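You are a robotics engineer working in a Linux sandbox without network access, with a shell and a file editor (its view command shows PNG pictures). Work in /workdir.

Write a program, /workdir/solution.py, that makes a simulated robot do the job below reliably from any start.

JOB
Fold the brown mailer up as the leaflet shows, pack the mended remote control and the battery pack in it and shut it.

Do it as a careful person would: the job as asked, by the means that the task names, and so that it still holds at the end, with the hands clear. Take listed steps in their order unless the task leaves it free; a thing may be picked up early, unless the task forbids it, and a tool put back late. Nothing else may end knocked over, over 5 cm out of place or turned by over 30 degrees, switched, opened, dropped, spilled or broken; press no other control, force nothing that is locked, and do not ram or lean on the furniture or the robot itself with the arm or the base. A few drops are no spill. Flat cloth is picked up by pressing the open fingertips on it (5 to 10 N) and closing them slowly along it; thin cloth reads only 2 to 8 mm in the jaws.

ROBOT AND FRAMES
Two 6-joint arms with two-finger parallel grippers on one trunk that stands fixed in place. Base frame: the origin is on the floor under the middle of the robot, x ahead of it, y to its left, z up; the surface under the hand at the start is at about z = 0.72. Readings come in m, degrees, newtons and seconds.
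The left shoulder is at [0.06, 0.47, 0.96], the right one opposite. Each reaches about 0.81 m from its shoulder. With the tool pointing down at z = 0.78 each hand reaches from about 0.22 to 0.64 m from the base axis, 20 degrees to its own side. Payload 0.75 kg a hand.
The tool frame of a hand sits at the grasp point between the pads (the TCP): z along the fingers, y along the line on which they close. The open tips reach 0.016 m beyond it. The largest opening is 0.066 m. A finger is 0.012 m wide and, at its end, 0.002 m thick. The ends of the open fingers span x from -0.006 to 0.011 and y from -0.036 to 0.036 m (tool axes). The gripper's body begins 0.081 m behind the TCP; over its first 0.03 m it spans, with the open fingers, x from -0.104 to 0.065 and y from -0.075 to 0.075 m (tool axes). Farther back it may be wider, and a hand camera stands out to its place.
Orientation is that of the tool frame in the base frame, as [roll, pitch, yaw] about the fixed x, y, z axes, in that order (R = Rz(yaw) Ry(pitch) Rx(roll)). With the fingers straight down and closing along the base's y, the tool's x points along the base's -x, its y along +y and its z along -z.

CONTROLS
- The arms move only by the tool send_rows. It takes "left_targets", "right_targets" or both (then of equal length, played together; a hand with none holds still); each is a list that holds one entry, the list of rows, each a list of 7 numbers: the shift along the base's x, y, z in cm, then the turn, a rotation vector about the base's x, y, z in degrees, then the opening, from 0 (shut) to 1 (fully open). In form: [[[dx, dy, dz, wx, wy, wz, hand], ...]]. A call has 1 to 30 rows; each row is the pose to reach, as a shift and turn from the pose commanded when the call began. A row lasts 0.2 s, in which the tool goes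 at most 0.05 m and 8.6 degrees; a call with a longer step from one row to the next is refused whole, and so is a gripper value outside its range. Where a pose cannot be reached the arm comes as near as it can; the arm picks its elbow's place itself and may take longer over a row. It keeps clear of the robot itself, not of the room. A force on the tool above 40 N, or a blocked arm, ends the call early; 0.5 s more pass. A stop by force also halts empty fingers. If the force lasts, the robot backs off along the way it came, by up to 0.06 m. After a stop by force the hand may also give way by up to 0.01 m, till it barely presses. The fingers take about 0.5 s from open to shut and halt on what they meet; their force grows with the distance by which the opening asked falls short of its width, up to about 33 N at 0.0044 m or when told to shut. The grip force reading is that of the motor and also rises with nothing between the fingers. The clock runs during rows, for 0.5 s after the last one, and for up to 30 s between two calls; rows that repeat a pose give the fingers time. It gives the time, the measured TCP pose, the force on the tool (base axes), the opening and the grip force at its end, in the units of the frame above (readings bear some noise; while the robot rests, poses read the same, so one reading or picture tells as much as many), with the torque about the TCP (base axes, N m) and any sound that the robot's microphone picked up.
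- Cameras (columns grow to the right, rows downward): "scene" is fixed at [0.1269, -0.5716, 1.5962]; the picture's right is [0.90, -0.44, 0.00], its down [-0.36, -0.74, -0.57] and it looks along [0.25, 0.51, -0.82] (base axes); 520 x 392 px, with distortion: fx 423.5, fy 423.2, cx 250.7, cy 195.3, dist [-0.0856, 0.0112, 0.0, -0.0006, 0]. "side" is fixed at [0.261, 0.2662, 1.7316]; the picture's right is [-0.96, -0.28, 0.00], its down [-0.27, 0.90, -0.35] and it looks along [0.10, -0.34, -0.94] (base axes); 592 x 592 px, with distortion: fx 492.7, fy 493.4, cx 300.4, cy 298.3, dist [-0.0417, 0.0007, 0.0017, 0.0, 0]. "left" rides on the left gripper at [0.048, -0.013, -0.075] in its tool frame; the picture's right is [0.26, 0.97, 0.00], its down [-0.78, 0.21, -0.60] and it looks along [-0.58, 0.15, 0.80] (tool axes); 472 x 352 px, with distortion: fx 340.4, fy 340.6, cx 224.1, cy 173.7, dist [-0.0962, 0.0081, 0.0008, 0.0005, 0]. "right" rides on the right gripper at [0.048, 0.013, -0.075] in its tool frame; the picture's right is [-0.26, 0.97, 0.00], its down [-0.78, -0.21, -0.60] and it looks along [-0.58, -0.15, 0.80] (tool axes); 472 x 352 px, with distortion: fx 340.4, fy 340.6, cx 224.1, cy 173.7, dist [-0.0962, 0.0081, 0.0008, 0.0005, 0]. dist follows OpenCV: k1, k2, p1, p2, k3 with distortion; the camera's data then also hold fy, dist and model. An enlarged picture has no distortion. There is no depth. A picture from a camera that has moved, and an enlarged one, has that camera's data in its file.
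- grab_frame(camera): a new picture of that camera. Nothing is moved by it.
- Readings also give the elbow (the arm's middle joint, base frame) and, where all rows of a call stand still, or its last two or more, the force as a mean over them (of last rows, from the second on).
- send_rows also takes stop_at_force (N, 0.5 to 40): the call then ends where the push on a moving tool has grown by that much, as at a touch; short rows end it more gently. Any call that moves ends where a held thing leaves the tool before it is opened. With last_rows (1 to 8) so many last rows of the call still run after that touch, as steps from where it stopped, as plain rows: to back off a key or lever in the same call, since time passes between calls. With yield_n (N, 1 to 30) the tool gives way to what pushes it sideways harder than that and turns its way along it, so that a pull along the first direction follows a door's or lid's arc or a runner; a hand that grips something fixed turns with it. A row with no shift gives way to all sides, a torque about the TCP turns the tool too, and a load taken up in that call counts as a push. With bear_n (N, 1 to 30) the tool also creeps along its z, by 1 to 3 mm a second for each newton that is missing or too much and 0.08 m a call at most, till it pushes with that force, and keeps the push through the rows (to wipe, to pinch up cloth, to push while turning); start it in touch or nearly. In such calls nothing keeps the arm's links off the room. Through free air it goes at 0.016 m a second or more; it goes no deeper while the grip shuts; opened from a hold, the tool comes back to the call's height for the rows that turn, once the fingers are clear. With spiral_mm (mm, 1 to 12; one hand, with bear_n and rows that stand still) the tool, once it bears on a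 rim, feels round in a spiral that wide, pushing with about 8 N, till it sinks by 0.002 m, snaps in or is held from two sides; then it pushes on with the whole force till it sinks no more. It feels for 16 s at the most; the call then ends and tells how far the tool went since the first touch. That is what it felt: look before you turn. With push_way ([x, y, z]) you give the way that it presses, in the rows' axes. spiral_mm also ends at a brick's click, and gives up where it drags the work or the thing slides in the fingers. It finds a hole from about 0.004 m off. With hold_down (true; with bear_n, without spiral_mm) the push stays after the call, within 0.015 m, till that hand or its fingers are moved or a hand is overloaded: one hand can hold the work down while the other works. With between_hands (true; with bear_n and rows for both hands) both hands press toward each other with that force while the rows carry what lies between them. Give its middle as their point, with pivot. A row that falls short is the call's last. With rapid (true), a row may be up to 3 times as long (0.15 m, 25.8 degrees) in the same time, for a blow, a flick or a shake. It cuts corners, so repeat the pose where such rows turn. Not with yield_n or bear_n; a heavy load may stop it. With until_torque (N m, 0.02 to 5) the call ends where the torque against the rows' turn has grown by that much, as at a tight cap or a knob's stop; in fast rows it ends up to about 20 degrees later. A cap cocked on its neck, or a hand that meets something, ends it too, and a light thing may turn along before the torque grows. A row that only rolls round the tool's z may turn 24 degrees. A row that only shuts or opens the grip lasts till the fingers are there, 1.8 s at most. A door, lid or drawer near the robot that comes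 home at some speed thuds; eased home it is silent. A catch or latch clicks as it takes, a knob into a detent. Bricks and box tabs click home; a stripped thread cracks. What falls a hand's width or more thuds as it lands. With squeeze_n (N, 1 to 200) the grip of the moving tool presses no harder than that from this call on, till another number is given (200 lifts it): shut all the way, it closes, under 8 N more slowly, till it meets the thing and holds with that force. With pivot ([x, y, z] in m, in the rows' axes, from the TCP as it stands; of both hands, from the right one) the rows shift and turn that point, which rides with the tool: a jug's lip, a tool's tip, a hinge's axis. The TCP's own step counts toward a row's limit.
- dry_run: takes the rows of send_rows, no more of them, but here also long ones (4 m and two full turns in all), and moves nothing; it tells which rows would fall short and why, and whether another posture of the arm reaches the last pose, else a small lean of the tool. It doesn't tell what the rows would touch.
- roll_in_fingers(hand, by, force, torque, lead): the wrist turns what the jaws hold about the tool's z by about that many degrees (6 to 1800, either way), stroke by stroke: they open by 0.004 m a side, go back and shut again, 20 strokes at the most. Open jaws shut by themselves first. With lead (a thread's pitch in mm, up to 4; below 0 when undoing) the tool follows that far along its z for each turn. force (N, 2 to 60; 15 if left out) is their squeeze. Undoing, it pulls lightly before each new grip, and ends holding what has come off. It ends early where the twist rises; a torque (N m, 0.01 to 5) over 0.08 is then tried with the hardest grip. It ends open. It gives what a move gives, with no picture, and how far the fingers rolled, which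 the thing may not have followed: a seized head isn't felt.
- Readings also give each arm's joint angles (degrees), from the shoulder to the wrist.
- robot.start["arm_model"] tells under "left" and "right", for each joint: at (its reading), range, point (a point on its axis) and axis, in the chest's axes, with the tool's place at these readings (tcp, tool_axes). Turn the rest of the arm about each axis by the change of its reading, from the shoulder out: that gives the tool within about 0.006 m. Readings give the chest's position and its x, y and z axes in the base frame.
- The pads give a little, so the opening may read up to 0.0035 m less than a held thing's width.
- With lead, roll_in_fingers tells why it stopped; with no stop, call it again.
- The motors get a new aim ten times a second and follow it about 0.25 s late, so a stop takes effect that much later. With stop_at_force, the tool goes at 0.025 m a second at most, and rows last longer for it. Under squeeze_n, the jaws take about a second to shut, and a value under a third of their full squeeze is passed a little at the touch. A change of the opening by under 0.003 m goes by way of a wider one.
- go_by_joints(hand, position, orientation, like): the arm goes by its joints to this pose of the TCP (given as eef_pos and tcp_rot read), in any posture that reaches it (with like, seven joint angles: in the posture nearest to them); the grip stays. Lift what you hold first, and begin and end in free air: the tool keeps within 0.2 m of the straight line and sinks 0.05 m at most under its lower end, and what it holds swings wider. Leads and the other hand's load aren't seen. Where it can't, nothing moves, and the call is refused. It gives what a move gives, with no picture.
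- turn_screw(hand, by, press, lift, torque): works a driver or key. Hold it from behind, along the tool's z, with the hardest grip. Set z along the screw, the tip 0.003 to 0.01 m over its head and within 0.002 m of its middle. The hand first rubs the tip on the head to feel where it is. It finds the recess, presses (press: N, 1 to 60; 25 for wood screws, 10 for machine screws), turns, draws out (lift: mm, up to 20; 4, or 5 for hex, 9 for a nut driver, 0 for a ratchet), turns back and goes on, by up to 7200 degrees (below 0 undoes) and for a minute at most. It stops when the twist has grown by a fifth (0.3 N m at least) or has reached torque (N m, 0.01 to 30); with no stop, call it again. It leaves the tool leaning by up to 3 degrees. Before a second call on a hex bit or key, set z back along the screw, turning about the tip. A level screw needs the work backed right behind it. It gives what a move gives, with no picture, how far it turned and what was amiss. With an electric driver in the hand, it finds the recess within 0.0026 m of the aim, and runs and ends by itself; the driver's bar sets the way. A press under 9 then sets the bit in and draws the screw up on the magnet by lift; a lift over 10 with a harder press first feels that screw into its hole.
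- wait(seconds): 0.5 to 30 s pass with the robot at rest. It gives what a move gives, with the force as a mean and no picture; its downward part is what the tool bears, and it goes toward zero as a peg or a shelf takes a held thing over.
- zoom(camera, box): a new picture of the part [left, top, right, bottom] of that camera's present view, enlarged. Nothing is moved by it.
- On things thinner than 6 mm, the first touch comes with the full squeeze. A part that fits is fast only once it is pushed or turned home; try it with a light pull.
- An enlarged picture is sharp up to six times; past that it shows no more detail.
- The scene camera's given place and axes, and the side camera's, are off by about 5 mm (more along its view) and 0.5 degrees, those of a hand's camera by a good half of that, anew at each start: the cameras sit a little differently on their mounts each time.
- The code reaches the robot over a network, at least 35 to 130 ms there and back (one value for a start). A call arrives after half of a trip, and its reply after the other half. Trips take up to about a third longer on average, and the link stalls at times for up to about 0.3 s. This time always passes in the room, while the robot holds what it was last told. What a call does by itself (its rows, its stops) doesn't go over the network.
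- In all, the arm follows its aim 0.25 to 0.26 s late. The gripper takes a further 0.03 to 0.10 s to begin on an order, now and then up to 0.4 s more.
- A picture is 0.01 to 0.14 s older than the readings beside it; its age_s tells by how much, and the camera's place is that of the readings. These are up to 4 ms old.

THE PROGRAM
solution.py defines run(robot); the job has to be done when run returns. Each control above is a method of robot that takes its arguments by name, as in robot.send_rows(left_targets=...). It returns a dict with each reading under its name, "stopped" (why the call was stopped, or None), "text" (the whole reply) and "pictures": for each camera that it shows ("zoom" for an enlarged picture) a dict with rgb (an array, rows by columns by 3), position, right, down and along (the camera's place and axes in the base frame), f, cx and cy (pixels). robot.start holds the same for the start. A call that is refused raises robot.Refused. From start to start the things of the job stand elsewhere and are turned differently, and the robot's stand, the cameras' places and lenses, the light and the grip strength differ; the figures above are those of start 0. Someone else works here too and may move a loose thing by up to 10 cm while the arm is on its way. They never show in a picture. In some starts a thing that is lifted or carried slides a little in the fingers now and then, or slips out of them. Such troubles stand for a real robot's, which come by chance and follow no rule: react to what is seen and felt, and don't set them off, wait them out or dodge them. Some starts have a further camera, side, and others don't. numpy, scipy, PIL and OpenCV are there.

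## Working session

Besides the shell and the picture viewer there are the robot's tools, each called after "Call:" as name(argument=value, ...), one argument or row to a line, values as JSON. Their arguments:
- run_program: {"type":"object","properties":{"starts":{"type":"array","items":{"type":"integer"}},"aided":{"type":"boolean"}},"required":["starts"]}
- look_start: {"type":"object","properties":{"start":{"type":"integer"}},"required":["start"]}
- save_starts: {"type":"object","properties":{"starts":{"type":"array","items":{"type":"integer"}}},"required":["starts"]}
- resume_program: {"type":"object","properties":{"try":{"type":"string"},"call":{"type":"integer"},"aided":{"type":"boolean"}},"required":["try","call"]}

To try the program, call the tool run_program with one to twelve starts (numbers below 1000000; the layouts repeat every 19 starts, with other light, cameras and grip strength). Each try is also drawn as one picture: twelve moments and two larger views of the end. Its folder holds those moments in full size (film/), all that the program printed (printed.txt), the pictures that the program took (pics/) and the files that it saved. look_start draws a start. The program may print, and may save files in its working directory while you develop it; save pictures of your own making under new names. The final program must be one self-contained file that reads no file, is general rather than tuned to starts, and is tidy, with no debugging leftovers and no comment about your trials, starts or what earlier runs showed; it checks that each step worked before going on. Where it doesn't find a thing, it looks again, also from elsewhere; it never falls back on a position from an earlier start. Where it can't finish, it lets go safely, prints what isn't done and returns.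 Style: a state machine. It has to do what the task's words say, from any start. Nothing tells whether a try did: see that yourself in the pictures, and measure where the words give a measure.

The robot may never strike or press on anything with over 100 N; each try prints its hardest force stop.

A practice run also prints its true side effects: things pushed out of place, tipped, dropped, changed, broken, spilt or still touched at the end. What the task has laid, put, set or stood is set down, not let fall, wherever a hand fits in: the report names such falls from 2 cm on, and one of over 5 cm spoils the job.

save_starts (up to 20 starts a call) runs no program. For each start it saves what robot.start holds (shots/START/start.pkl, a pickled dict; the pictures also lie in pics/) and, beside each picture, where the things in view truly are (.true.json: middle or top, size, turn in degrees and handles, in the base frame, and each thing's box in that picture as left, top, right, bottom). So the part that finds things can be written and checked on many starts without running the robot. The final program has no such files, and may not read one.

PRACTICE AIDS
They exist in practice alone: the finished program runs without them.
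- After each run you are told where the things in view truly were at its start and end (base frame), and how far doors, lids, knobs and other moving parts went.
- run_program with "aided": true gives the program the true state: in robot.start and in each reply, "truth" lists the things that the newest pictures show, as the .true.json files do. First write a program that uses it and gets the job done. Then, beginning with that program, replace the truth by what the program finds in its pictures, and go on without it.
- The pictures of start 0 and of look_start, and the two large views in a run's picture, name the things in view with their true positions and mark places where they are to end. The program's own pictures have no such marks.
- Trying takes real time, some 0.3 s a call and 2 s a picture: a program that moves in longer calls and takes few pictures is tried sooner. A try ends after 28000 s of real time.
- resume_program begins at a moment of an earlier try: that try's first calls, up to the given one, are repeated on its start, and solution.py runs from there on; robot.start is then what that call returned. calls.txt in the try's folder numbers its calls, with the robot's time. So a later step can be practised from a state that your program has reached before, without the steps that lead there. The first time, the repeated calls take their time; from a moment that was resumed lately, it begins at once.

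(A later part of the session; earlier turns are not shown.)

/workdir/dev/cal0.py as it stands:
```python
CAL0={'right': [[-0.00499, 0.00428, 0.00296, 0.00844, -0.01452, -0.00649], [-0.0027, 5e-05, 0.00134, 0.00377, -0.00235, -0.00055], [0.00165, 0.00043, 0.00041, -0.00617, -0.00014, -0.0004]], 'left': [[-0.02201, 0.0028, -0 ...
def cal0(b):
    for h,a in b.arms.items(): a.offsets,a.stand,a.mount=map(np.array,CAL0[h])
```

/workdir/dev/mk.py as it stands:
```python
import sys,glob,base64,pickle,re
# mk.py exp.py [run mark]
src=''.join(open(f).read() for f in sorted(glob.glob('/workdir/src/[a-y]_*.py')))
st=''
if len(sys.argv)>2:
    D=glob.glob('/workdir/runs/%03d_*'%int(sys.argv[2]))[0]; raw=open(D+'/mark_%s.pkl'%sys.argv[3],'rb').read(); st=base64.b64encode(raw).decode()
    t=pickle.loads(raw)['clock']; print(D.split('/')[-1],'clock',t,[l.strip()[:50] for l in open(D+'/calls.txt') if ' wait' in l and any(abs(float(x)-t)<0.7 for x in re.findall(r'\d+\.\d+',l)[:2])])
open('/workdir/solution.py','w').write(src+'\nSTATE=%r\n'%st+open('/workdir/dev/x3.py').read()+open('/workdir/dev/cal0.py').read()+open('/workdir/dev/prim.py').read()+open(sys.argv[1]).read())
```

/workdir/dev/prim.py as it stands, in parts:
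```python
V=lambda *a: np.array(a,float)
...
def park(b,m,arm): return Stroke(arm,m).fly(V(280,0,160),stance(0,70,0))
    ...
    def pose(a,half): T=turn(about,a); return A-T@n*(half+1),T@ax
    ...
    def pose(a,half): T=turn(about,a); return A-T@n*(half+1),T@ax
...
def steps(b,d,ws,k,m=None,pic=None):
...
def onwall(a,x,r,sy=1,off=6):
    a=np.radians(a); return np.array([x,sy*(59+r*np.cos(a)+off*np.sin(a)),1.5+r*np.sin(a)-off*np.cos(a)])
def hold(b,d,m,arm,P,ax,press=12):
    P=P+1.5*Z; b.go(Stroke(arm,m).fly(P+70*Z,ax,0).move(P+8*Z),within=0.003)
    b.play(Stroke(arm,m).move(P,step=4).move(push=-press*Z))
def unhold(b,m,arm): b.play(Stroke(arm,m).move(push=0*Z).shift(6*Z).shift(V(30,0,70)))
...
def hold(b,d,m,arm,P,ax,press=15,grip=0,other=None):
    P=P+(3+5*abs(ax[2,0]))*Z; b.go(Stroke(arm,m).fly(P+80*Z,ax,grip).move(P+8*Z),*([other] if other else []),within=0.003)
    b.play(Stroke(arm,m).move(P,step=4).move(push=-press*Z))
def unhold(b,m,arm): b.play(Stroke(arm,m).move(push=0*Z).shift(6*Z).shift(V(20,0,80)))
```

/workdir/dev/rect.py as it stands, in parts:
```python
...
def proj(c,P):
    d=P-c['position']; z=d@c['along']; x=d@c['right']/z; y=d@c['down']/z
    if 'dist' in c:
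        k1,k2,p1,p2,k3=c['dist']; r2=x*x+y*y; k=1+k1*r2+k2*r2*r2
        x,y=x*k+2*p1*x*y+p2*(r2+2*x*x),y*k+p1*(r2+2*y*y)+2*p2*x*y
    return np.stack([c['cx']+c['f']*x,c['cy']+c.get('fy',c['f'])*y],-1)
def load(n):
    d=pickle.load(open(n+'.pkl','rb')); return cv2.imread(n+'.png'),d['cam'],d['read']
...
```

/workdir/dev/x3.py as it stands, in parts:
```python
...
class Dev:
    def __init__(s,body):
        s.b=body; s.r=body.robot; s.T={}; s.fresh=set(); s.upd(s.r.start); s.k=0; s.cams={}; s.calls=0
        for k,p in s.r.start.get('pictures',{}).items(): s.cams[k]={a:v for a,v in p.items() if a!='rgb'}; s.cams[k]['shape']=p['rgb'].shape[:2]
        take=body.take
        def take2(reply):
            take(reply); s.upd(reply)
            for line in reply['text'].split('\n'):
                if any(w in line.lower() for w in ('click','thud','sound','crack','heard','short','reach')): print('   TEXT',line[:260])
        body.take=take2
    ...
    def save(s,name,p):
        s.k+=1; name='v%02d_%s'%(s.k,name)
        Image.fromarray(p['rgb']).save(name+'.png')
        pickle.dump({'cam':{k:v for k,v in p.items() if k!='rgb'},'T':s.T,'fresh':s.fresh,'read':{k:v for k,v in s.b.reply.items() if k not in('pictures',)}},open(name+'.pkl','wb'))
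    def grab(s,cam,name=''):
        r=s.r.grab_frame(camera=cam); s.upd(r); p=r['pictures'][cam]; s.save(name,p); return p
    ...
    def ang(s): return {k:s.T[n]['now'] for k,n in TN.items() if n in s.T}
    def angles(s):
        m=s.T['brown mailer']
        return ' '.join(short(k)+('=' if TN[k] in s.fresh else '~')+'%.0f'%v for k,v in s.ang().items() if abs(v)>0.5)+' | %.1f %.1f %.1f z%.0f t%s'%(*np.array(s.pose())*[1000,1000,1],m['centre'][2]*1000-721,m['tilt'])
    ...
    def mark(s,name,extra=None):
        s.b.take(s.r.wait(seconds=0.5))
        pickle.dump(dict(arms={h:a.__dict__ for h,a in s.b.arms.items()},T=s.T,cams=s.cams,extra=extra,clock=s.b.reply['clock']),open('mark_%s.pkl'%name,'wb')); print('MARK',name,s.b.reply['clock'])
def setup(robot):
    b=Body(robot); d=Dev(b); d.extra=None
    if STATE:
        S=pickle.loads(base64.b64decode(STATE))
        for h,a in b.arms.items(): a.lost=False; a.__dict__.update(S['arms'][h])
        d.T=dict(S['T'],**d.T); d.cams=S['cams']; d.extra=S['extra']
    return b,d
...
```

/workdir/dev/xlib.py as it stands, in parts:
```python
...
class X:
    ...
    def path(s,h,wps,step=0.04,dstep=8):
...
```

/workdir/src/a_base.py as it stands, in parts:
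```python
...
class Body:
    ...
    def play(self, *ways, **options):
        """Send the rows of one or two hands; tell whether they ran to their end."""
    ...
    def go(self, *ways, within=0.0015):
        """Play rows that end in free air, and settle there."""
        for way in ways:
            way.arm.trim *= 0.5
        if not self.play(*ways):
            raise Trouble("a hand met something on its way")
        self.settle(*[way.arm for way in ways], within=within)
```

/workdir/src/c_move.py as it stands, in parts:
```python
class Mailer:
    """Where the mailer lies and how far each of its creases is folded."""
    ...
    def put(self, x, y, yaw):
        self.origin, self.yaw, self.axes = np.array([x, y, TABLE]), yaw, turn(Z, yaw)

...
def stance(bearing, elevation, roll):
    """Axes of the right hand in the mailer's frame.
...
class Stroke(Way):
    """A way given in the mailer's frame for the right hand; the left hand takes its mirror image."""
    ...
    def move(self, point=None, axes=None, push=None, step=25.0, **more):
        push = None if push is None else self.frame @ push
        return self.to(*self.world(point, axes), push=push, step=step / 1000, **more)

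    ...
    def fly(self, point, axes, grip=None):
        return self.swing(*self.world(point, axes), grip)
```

Call:
resume_program(
  try="030_start0",
  call=44,
  aided=true,
)

```text
start 0: the program crashed; ended at 101 s after 14 calls; force stops 0; side effects: post box right dust is still touched; picture: runs/031_start0/film.png
truly, at the start (base frame, m): brown mailer middle [0.339, 0.045, 0.721], turned -97.0 degrees; mended remote control middle [0.27, -0.321, 0.728], turned -86.0 degrees; brown mailer inside top [0.343, 0.044, 0.723], turned -97.0 degrees; battery pack middle [0.475, -0.362, 0.728], turned -88.0 degrees; brown mailer back wall middle [0.428, 0.034, 0.721], turned to -0.0 degrees (shut 90.0, open 0.0); brown mailer front wall middle [0.25, 0.055, 0.721], turned to 0.0 degrees (shut 90.0, open 0.0); brown mailer left outer wall middle [0.354, 0.173, 0.721], turned to -0.0 degrees (shut 90.0, open 0.0); brown mailer right outer wall middle [0.324, -0.083, 0.721], turned to -0.0 degrees (shut 90.0, open 0.0); brown mailer left back ear middle [0.441, 0.155, 0.721], turned to 0.0 degrees (shut 90.0, open 0.0); brown mailer right back ear middle [0.412, -0.086, 0.721], turned to 0.0 degrees (shut 90.0, open 0.0); brown mailer left front ear middle [0.265, 0.175, 0.721], turned to -0.0 degrees (shut 90.0, open 0.0); brown mailer left wall top middle [0.358, 0.206, 0.721], turned to 0.0 degrees (shut 90.0, open 0.0); brown mailer right front ear middle [0.237, -0.065, 0.721], turned to -0.0 degrees (shut 90.0, open 0.0); brown mailer lid middle [0.515, 0.024, 0.721], turned to -0.0 degrees (shut 90.0, open 0.0); brown mailer right wall top middle [0.32, -0.117, 0.721], turned to 0.0 degrees (shut 90.0, open 0.0); brown mailer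 right inner wall middle [0.316, -0.15, 0.721], turned to 0.0 degrees (shut 90.0, open 0.0)
truly, at the end (base frame, m): brown mailer middle [0.321, 0.008, 0.723], turned -87.0 degrees; mended remote control middle [0.27, -0.321, 0.728], turned -86.0 degrees; brown mailer inside top [0.325, 0.008, 0.724], turned -87.0 degrees; battery pack middle [0.475, -0.362, 0.728], turned -88.0 degrees; brown mailer left wall top middle [0.312, 0.17, 0.722], turned to 0.3 degrees (shut 90.0, open 0.0); brown mailer left outer wall middle [0.314, 0.136, 0.722], turned to 0.4 degrees (shut 90.0, open 0.0); brown mailer right lid wing middle [0.476, -0.092, 0.802], turned to 20.4 degrees (shut 90.0, open 0.0); brown mailer left inner wall middle [0.31, 0.202, 0.73], turned to 15.6 degrees (shut 90.0, open 0.0); brown mailer left front ear middle [0.226, 0.124, 0.722], turned to 0.3 degrees (shut 90.0, open 0.0); brown mailer right back ear middle [0.41, -0.109, 0.741], turned to 0.2 degrees (shut 90.0, open 0.0); brown mailer left back ear middle [0.397, 0.133, 0.739], turned to 0.1 degrees (shut 90.0, open 0.0); brown mailer lid middle [0.474, 0.017, 0.795], turned to 1.7 degrees (shut 90.0, open 0.0); brown mailer front wall middle [0.232, 0.003, 0.722], turned to 0.3 degrees (shut 90.0, open 0.0); brown mailer tuck flap middle [0.54, 0.021, 0.847], turned to -0.0 degrees (shut 90.0, open 0.0); brown mailer right wall top middle [0.33, -0.155, 0.724], turned to 0.1 degrees (shut 90.0, open 0.0); brown mailer right outer wall middle [0.328, -0.121, 0.724], turned to 0.2 degrees (shut 90.0, open 0.0)
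truly, parts that move: brown mailer back wall turns from 90 (shut) to 0 (open) degrees: -0 at the start, -0 to 70.3 on the way, 36.4 at the end; brown mailer front wall turns from 90 (shut) to 0 (open) degrees: 0 at the start, 0 to 0.3 on the way, 0.3 at the end; brown mailer left outer wall turns from 90 (shut) to 0 (open) degrees: -0 at the start, -0 to 0.4 on the way, 0.4 at the end; brown mailer right outer wall turns from 90 (shut) to 0 (open) degrees: -0 at the start, -0 to 0.3 on the way, 0.2 at the end; brown mailer left back ear turns from 90 (shut) to 0 (open) degrees: 0 at the start, 0 to 0.1 on the way, 0.1 at the end; brown mailer right back ear turns from 90 (shut) to 0 (open) degrees: 0 at the start, 0 to 1.9 on the way, 0.2 at the end; brown mailer left front ear turns from 90 (shut) to 0 (open) degrees: -0 at the start, -0 to 0.3 on the way, 0.3 at the end; brown mailer left wall top turns from 90 (shut) to 0 (open) degrees: 0 at the start, 0 to 0.4 on the way, 0.3 at the end
held l tip [-29.  -20.5   2.9] miss [ 1.  -0.5 -0.1] F [ 1.1 -1.4 15.3] op 0.0 | back=11 lid=-1 Rfe=1 Ri=14 Li~16 | 326.0 3.8 -94.1 z0 t0
  0 r tip [112.5 190.4  49.7] miss [14.5 11.9 -3.4] F [4.2 2.9 1.1] op 0.0 | back=22 lid=2 Rfe=1 Rw=11 Ri~14 Li~16 | 324.9 6.7 -89.6 z0 t0
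  6 r tip [ 70.2 116.1  92.1] miss [ 6.2 12.8  2.8] F [3.5 1.1 0.3] op 0.0 | back=60 lid=7 Rfe=1 Rw=24 Ri~14 Li~16 | 323.0 8.1 -87.1 z0 t0
  12 r tip [72.6 93.9 71.1] miss [20.6 36.5  7.3] F [12.2  4.1  7.5] op 0.0 | back=70 lid=4 Rfe=1 Rw=18 Ri=14 Li~16 | 322.0 8.4 -86.7 z0 t0
back r tip [109.  159.1  85. ] miss [-1.  -0.9  0. ] F [-1.7  3.6 -3.5] op 0.0 | back=38 lid=2 Rfe=1 Rw=20 Ri~14 Li~16 | 322.2 8.3 -86.7 z0 t0
back=36 lid=2 Rfe=1 Rw=20 Ri=14 Li~16 | 321.2 7.3 -86.8 z1 t0
MARK d 97.5
   TEXT left hand out of reach, approached as far as the arm can: row 1 (row 1: the arm would meet the robot's body; short by 0.008 m and 1.0 degrees)
stopped: out of reach
   TEXT left hand out of reach, approached as far as the arm can: row 1 (row 1: the arm would meet the robot's body; short by 0.004 m and 1.0 degrees)
stopped: out of reach
held l tip [140.2 -22.8  11.5] miss [0. 0. 0.] F [3.3 5.3 2.8] op 0.0 | back~36 lid=2 Rfe~1 Rw=20 Ri~14 Li=16 | 321.0 7.6 -86.9 z2 t0
Traceback (most recent call last):
  File "solution.py", line 616, in run
    for p,be,el in ((V(20,120,58),25,20),(V(-10,95,54),30,24),(V(-30,70,52),33,28)): w.move(p,stance(be,el,0))
                                                                                     ~~~~~~^^^^^^^^^^^^^^^^^^^
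  File "solution.py", line 419, in move
    return self.to(*self.world(point, axes), push=push, step=step / 1000, **more)
           ~~~~~~~^^^^^^^^^^^^^^^^^^^^^^^^^^^^^^^^^^^^^^^^^^^^^^^^^^^^^^^^^^^^^^^
  File "solution.py", line 215, in to
    self.add(self.arm.joints_for(self.tip + (tip - self.tip) * s, spin(about * s) @ self.R))
    ~~~~~~~~^^^^^^^^^^^^^^^^^^^^^^^^^^^^^^^^^^^^^^^^^^^^^^^^^^^^^^^^^^^^^^^^^^^^^^^^^^^^^^^^
  File "solution.py", line 199, in add
    raise Trouble("the %s arm cannot reach there" % self.arm.name)
<run_path>.Trouble: the right arm cannot reach there
```

```bash
cd /workdir; ls runs/031_start0/ runs/031_start0/film; python3 - <<'E'
from PIL import Image
a=Image.open('/workdir/runs/031_start0/v01_.png').crop((120,130,420,430)).resize((900,900),Image.LANCZOS); a.save('/workdir/view/m.png')
E
```

```text
runs/031_start0/:
calls.txt
film
film.png
mark_d.pkl
pics
printed.txt
solution.py
v01_.pkl
v01_.png

runs/031_start0/film:
00_60s.png
01_66s.png
02_66s.png
03_72s.png
04_78s.png
05_83s.png
06_83s.png
07_89s.png
08_95s.png
09_100s.png
10_100s.png
11_101s.png
```

View /workdir/view/m.png

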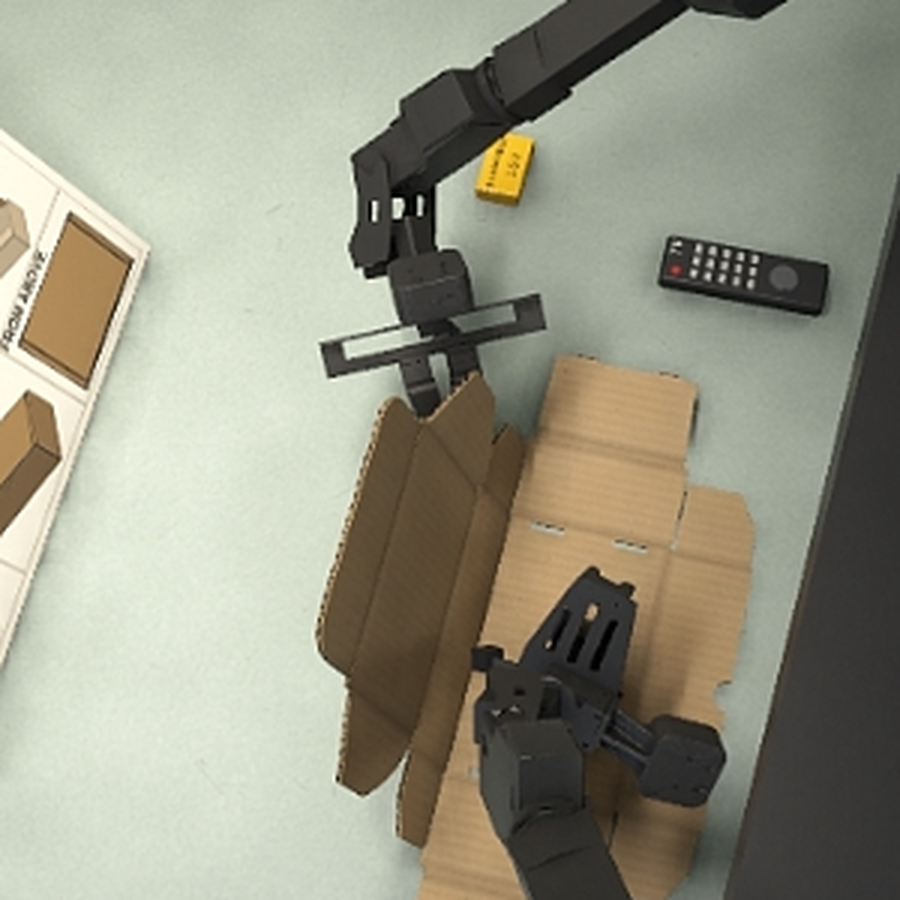

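```bash
cd /workdir
cat >> dev/prim.py <<'E'
def nrm(a,sy=1): a=np.radians(a); return V(0,-sy*np.sin(a),np.cos(a))
def moment(a,rest,k=0.006): return k*max(0,min(a-rest,0.43*a+8))
E
cat > dev/e20.py <<'E'
def run(robot):
    b,d=setup(robot); cal0(b); L,R=b.left,b.right; m=Mailer(*d.pose())
    hold(b,d,m,L,V(-30,-20,0),stance(5,50,-90),press=18); d.st(L,m,'held'); m.put(*d.pose())
    W0=V(146,180,7)
    b.go(Stroke(R,m).fly(W0+V(15,0,70),stance(0,35,0),0).move(W0))
    w=Stroke(R,m).move(V(128,180,8)); b.play(w); d.st(R,m,'in'); w=Stroke(R,m)
    for t,x,r,be,el,off in ((15,128,121,0,29,13),(22,127,121,0,21,9),(30,125,121,2,15,3),(40,123,121,5,12,-2),(50,121,121,8,12,-7),(60,119,121,11,12,-11),(70,117,121,14,12,-15),(80,116,121,16,13,-19),(90,115,121,18,14,-22),(100,114,121,20,15,-26)):
        w.move(onwall(t,x,r,off=off),stance(be,el,0),push=moment(t,12)/r*1000*nrm(t))
    steps(b,d,[w],4,m); d.grab('side')
    w=Stroke(R,m)
    for t,x,off,be in ((80,116,-15,16),(60,120,-5,11),(42,128,0,6),(36,160,0,3)): w.move(onwall(t,x,121,off=off),stance(be,13,0),push=0*Z)
    b.play(w); d.st(R,m,'back')
    unhold(b,m,L); print(d.angles()); d.mark('d')
    m.put(*d.pose()); hold(b,d,m,L,V(157,-18,0),stance(0,60,0),press=24,grip=1); d.st(L,m,'held'); m.put(*d.pose())
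    r0=d.ang()['back']; t=r0
    b.go(Stroke(R,m).move(onwall(t,140,80,off=24)+V(0,35,0),stance(25,17,0)).move(onwall(t,68,75,off=20),stance(30,19,0)))
    w=Stroke(R,m)
    for t in np.linspace(r0+8,128,9): w.move(onwall(t,68,75,off=6),stance(30,17+(t-r0)*0.15,0),push=moment(t,r0)/75*1000*nrm(max(t,80)))
    steps(b,d,[w],4,m); d.grab('side')
    w=Stroke(R,m)
    for t in (110,90,70,55): w.move(onwall(t,68,75,off=6),stance(30,17+(t-r0)*0.15,0),push=0*Z)
    b.play(w); d.st(R,m,'back'); m.put(*d.pose()); r0=d.ang()['back']; d.mark('e')
    b.go(Stroke(R,m).move(onwall(r0,60,60,off=24),stance(36,18,0)).move(onwall(r0,10,53,off=16),stance(40,18,0)))
    w=Stroke(R,m)
    for t in np.linspace(r0+8,162,10): w.move(onwall(t,10,53,off=6),stance(40,18+(t-r0)*0.3,0),push=moment(t,r0)/53*1000*nrm(max(t,80)))
    steps(b,d,[w],4,m); d.grab('side')
    w=Stroke(R,m)
    for t in (145,125,105,85,70): w.move(onwall(t,10,53,off=6),stance(40,18+(t-r0)*0.3,0),push=moment(t,83)/53*1000*nrm(t))
    b.play(w.move(V(150,130,70),stance(20,20,0))); unhold(b,m,L); print(d.angles()); b.play(park(b,m,L),park(b,m,R)); d.grab('side'); print(d.angles()); d.mark('f')
E
python3 dev/mk.py dev/e20.py 30 c
```

```text
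030_start0 clock 77.6 ['44 77.6 s wait']
```

Call:
resume_program(
  try="030_start0",
  call=44,
  aided=true,
)

```text
start 0: the program crashed; ended at 110 s after 19 calls; force stops 0; side effects: post box left roll is still touched; picture: runs/032_start0/film.png
truly, at the start (base frame, m): brown mailer middle [0.339, 0.045, 0.721], turned -97.0 degrees; mended remote control middle [0.27, -0.321, 0.728], turned -86.0 degrees; brown mailer inside top [0.343, 0.044, 0.723], turned -97.0 degrees; battery pack middle [0.475, -0.362, 0.728], turned -88.0 degrees; brown mailer back wall middle [0.428, 0.034, 0.721], turned to -0.0 degrees (shut 90.0, open 0.0); brown mailer front wall middle [0.25, 0.055, 0.721], turned to 0.0 degrees (shut 90.0, open 0.0); brown mailer left outer wall middle [0.354, 0.173, 0.721], turned to -0.0 degrees (shut 90.0, open 0.0); brown mailer right outer wall middle [0.324, -0.083, 0.721], turned to -0.0 degrees (shut 90.0, open 0.0); brown mailer left back ear middle [0.441, 0.155, 0.721], turned to 0.0 degrees (shut 90.0, open 0.0); brown mailer right back ear middle [0.412, -0.086, 0.721], turned to 0.0 degrees (shut 90.0, open 0.0); brown mailer left front ear middle [0.265, 0.175, 0.721], turned to -0.0 degrees (shut 90.0, open 0.0); brown mailer left wall top middle [0.358, 0.206, 0.721], turned to 0.0 degrees (shut 90.0, open 0.0); brown mailer right front ear middle [0.237, -0.065, 0.721], turned to -0.0 degrees (shut 90.0, open 0.0); brown mailer lid middle [0.515, 0.024, 0.721], turned to -0.0 degrees (shut 90.0, open 0.0); brown mailer right wall top middle [0.32, -0.117, 0.721], turned to 0.0 degrees (shut 90.0, open 0.0); brown mailer right inner wall middle [0.316, -0.15, 0.721], turned to 0.0 degrees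 (shut 90.0, open 0.0)
truly, at the end (base frame, m): brown mailer middle [0.326, 0.004, 0.722], turned -94.0 degrees; mended remote control middle [0.27, -0.321, 0.728], turned -86.0 degrees; brown mailer inside top [0.33, 0.003, 0.723], turned -94.0 degrees; battery pack middle [0.475, -0.362, 0.728], turned -88.0 degrees; brown mailer left wall top middle [0.337, 0.166, 0.721], turned to -0.0 degrees (shut 90.0, open 0.0); brown mailer left inner wall middle [0.339, 0.198, 0.729], turned to 15.6 degrees (shut 90.0, open 0.0); brown mailer left outer wall middle [0.335, 0.132, 0.722], turned to -0.2 degrees (shut 90.0, open 0.0); brown mailer left front ear middle [0.246, 0.13, 0.722], turned to 0.1 degrees (shut 90.0, open 0.0); brown mailer right lid wing middle [0.494, -0.116, 0.752], turned to 17.3 degrees (shut 90.0, open 0.0); brown mailer right back ear middle [0.406, -0.123, 0.728], turned to 0.2 degrees (shut 90.0, open 0.0); brown mailer left back ear middle [0.421, 0.119, 0.728], turned to 0.1 degrees (shut 90.0, open 0.0); brown mailer right inner wall middle [0.314, -0.191, 0.729], turned to 14.0 degrees (shut 90.0, open 0.0); brown mailer right wall top middle [0.316, -0.159, 0.722], turned to 0.1 degrees (shut 90.0, open 0.0); brown mailer right outer wall middle [0.318, -0.125, 0.722], turned to 0.0 degrees (shut 90.0, open 0.0); brown mailer front wall middle [0.237, 0.009, 0.722], turned to 0.2 degrees (shut 90.0, open 0.0); brown mailer lid middle [0.501, -0.007, 0.745], turned to -1.6 degrees (shut 90.0, open 0.0)
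truly, parts that move: brown mailer back wall turns from 90 (shut) to 0 (open) degrees: -0 at the start, -0 to 38.8 on the way, 12 at the end; brown mailer front wall turns from 90 (shut) to 0 (open) degrees: 0 at the start, 0 to 0.2 on the way, 0.2 at the end; brown mailer left outer wall turns from 90 (shut) to 0 (open) degrees: -0 at the start, -0.2 to 0.2 on the way, -0.2 at the end; brown mailer right outer wall turns from 90 (shut) to 0 (open) degrees: -0 at the start, -0 to 0.1 on the way, 0 at the end; brown mailer left back ear turns from 90 (shut) to 0 (open) degrees: 0 at the start, 0 to 0.1 on the way, 0.1 at the end; brown mailer right back ear turns from 90 (shut) to 0 (open) degrees: 0 at the start, 0 to 0.2 on the way, 0.2 at the end; brown mailer left front ear turns from 90 (shut) to 0 (open) degrees: -0 at the start, -0 to 0.1 on the way, 0.1 at the end; brown mailer left wall top turns from 90 (shut) to 0 (open) degrees: 0 at the start, 0 to 0.4 on the way, -0 at the end
held l tip [-30.1 -18.1   3.1] miss [-0.1  1.9  0.1] F [-2.  -1.1 18.5] op 0.0 | back=11 lid=-1 Rfe=1 Ri=14 Li~16 | 326.1 3.7 -94.2 z0 t0
in r tip [132.8 180.7   6.1] miss [ 4.8  0.7 -1.9] F [ 4.  -3.3  3.4] op 0.3 | back=11 lid=-1 Rfe=1 Rw=-2 Ri=14 Li~16 | 326.1 4.0 -94.0 z0 t0
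  0 r tip [128.4 168.2  46.7] miss [ 2.4 -1.7 -2.3] F [-0.5  2.5 -3.1] op 0.3 | back=25 lid=1 Rfe=1 Rw=9 Ri~14 Li~16 | 326.2 4.3 -93.6 z0 t0
  4 r tip [124.6 138.   85.8] miss [ 2.6 -2.9 -4. ] F [-0.2  4.2 -4.9] op 0.3 | back=39 lid=5 Rfe=1 Rw=26 Ri=14 Li~16 | 326.0 4.4 -93.6 z0 t0
  8 r tip [116.2  90.7 115.1] miss [-1.8 -7.4 -1. ] F [-1.7  3.7 -3.3] op 0.3 | back=11 lid~5 Rfe=1 Rw=17 Ri=14 Li~16 | 326.0 4.4 -93.6 z0 t0
  12 r tip [115.3  26.3 120.4] miss [  0.3 -10.7  -2.1] F [-1.5  1.6 -3.3] op 0.3 | back=11 lid~5 Rfe=1 Rw=17 Ri=14 Li~16 | 326.0 4.4 -93.6 z0 t0
  16 r tip [115.3   2.  113.6] miss [  1.3 -10.3  -2.5] F [-1.5  1.7 -3.1] op 0.3 | back=11 lid~5 Rfe=1 Rw=17 Ri=14 Li~16 | 326.0 4.4 -93.6 z0 t0
back r tip [160.8 154.4  71.6] miss [ 0.8 -2.5 -1. ] F [-0.5  0.3  1.2] op 0.3 | back=11 lid~5 Rfe=1 Rw=17 Ri=14 Li~16 | 326.0 4.4 -93.6 z0 t0
back=12 lid=-2 Rfe=1 Rw=17 Ri=14 Li~16 | 326.5 3.6 -93.6 z0 t0
MARK d 103.5
held l tip [157.2 -16.9   5.7] miss [0.2 1.1 0.2] F [-2.6  1.7 23.7] op 65.9 | back~12 lid=-2 Rfe~1 Rw=17 Ri=14 Li=16 | 326.4 3.6 -93.7 z1 t0
Traceback (most recent call last):
  File "solution.py", line 620, in run
    b.go(Stroke(R,m).move(onwall(t,140,80,off=24)+V(0,35,0),stance(25,17,0)).move(onwall(t,68,75,off=20),stance(30,19,0)))
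         ~~~~~~~~~~~~~~~~^^^^^^^^^^^^^^^^^^^^^^^^^^^^^^^^^^^^^^^^^^^^^^^^^^^
  File "solution.py", line 419, in move
    return self.to(*self.world(point, axes), push=push, step=step / 1000, **more)
           ~~~~~~~^^^^^^^^^^^^^^^^^^^^^^^^^^^^^^^^^^^^^^^^^^^^^^^^^^^^^^^^^^^^^^^
  File "solution.py", line 215, in to
    self.add(self.arm.joints_for(self.tip + (tip - self.tip) * s, spin(about * s) @ self.R))
    ~~~~~~~~^^^^^^^^^^^^^^^^^^^^^^^^^^^^^^^^^^^^^^^^^^^^^^^^^^^^^^^^^^^^^^^^^^^^^^^^^^^^^^^^
  File "solution.py", line 199, in add
    raise Trouble("the %s arm cannot reach there" % self.arm.name)
<run_path>.Trouble: the right arm cannot reach there
```

```bash
cd /workdir; cat dev/rect.py; python3 - <<'E'
import pickle,numpy as np,cv2,sys
sys.path.insert(0,'dev')
tiles=[]
for k in range(19):
    S=pickle.load(open('shots/%d/start.pkl'%k,'rb')); P=S['pictures']; c=P.get('side',P['scene'])
    xs=np.arange(0.85,0.1,-0.003); ys=np.arange(0.4,-0.45,-0.003)
    G=np.stack([*np.meshgrid(xs,ys,indexing='ij')],-1); G=np.dstack([G,np.full(G.shape[:2],0.72)])
    D=G-np.array(c['position']); z=D@np.array(c['along']); x=D@np.array(c['right'])/z; y=D@np.array(c['down'])/z; r=x*x+y*y; kk=1+c['dist'][0]*r+c['dist'][1]*r*r
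    im=cv2.remap(c['rgb'],(c['cx']+c['f']*x*kk).astype('f'),(c['cy']+c['f']*y*kk).astype('f'),1)
    for xv in (0.6,0.7): i=int((0.85-xv)/0.003); im[i,::3]=(255,0,0)
    for yv in (0,-0.2): j=int((0.4-yv)/0.003); im[::3,j]=(0,0,255)
    cv2.putText(im,'%d %s'%(k,'side' if 'side' in P else 'scene'),(3,14),0,0.5,(255,255,0),1); tiles.append(im)
tiles.append(tiles[0]*0)
M=np.vstack([np.hstack(tiles[i:i+5]) for i in range(0,20,5)]); cv2.imwrite('view/m.png',M[...,::-1])
E
```

```text
import cv2,numpy as np,pickle,sys
def proj(c,P):
    d=P-c['position']; z=d@c['along']; x=d@c['right']/z; y=d@c['down']/z
    if 'dist' in c:
        k1,k2,p1,p2,k3=c['dist']; r2=x*x+y*y; k=1+k1*r2+k2*r2*r2
        x,y=x*k+2*p1*x*y+p2*(r2+2*x*x),y*k+p1*(r2+2*y*y)+2*p2*x*y
    return np.stack([c['cx']+c['f']*x,c['cy']+c.get('fy',c['f'])*y],-1)
def load(n):
    d=pickle.load(open(n+'.pkl','rb')); return cv2.imread(n+'.png'),d['cam'],d['read']
def rectify(im,cam,O,ex,ey,xr,yr,res):
    xs=np.arange(xr[0],xr[1],res); ys=np.arange(yr[1],yr[0],-res)
    P=O+xs[None,:,None]*ex+ys[:,None,None]*ey
    uv=proj(cam,P).astype(np.float32)
    return cv2.remap(im,uv[...,0],uv[...,1],cv2.INTER_CUBIC),(uv[...,0]>1)&(uv[...,0]<im.shape[1]-2)&(uv[...,1]>1)&(uv[...,1]<im.shape[0]-2)
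def grid(o,xr,yr,res,st=0.01):
    o=o.copy(); g=o.copy()
    for v in np.arange(np.ceil(xr[0]/st)*st,xr[1],st):
        u=int(round((v-xr[0])/res)); cv2.line(g,(u,0),(u,o.shape[0]),(255,255,255) if round(v/st)%5 else (0,255,255),1); 
        if round(v/st)%2==0: cv2.putText(o,'%d'%round(v*1000),(u-10,12),0,0.4,(0,0,255),1)
    for v in np.arange(np.ceil(yr[0]/st)*st,yr[1],st):
        u=int(round((yr[1]-v)/res)); cv2.line(g,(0,u),(o.shape[1],u),(255,255,255) if round(v/st)%5 else (0,255,255),1)
        if round(v/st)%2==0: cv2.putText(o,'%d'%round(v*1000),(0,u+4),0,0.4,(0,0,255),1)
    return cv2.addWeighted(o,0.8,g,0.2,0)
```

View /workdir/view/m.png

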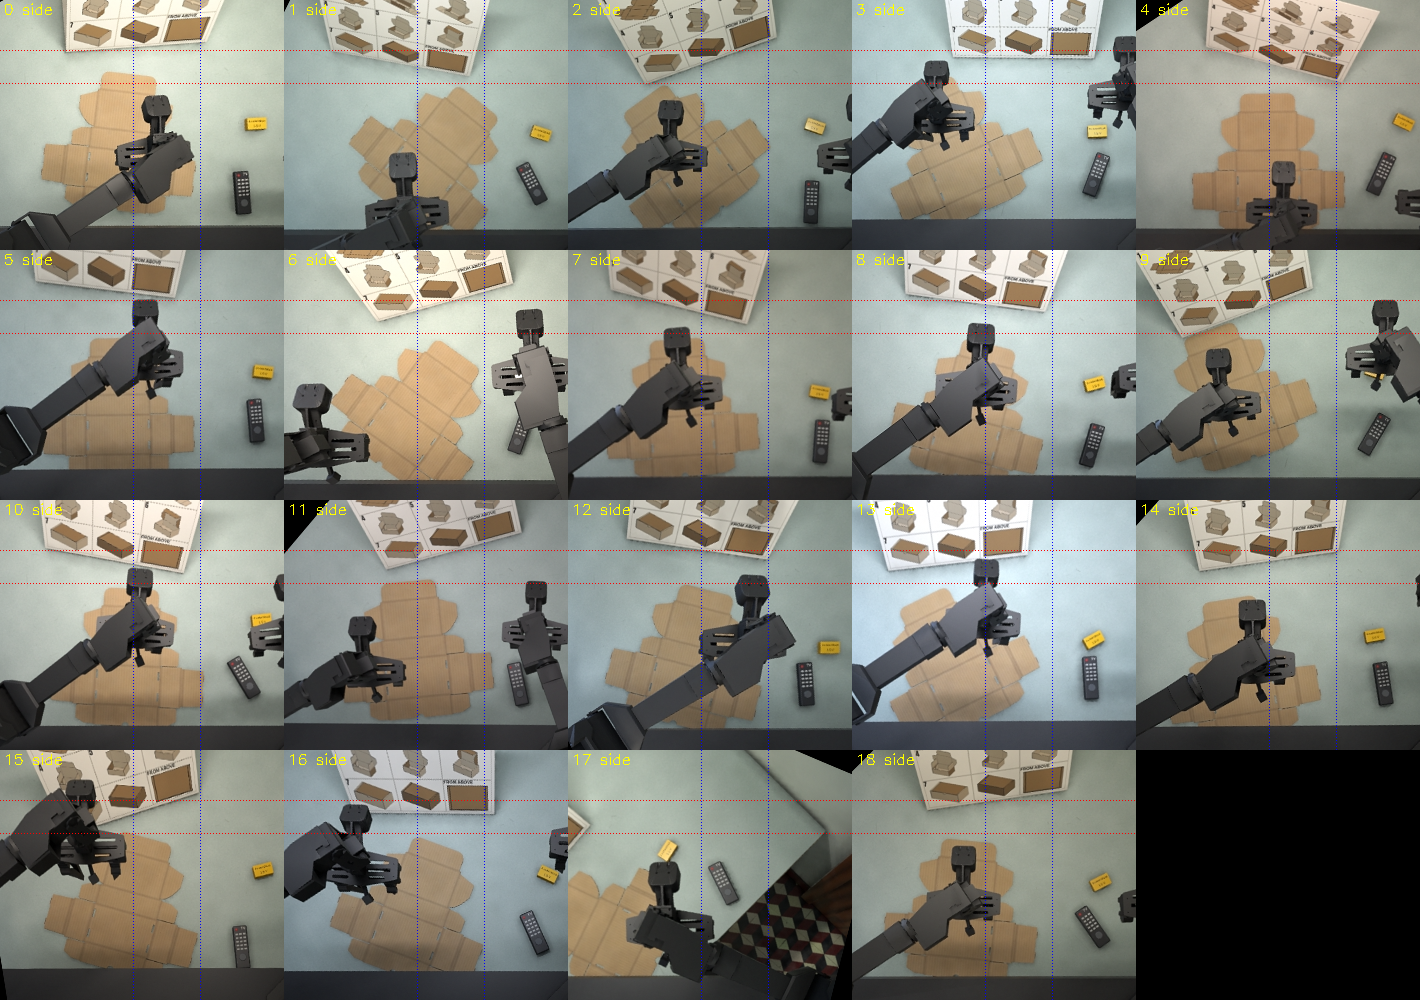

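```bash
cd /workdir; ls; ls dev src; wc -l src/*.py dev/*.py
```

```text
dev
pics
runs
shots
solution.py
src
start0
view
dev:
a3.py
a3b.py
a3c.py
a3d.py
a4.py
a5.py
cal0.py
e1.py
e10.py
e11.py
e12.py
e13.py
e14.py
e15.py
e16.py
e17.py
e18.py
e19.py
e2.py
e20.py
e3.py
e4.py
e5.py
e6.py
e7.py
e8.py
e9.py
flat.py
g1.py
g2.py
g3.py
geo.py
geo0.py
kin.py
mk.py
mk.sh
mont.py
prim.py
rect.py
x2.py
x3.py
xlib.py

src:
a_base.py
b_model.py
c_move.py
  320 src/a_base.py
   52 src/b_model.py
   53 src/c_move.py
   11 dev/a3.py
   24 dev/a3b.py
   39 dev/a3c.py
   20 dev/a3d.py
   15 dev/a4.py
    7 dev/a5.py
    3 dev/cal0.py
   19 dev/e1.py
   13 dev/e10.py
   21 dev/e11.py
   24 dev/e12.py
   11 dev/e13.py
    5 dev/e14.py
   22 dev/e15.py
    4 dev/e16.py
   25 dev/e17.py
   19 dev/e18.py
    6 dev/e19.py
   18 dev/e2.py
   29 dev/e20.py
   28 dev/e3.py
   32 dev/e4.py
   20 dev/e5.py
   16 dev/e6.py
   27 dev/e7.py
   34 dev/e8.py
   19 dev/e9.py
   50 dev/flat.py
   14 dev/g1.py
    9 dev/g2.py
    6 dev/g3.py
   89 dev/geo.py
   23 dev/geo0.py
   31 dev/kin.py
    8 dev/mk.py
   18 dev/mont.py
  106 dev/prim.py
   23 dev/rect.py
   37 dev/x2.py
   68 dev/x3.py
   75 dev/xlib.py
 1493 total
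```

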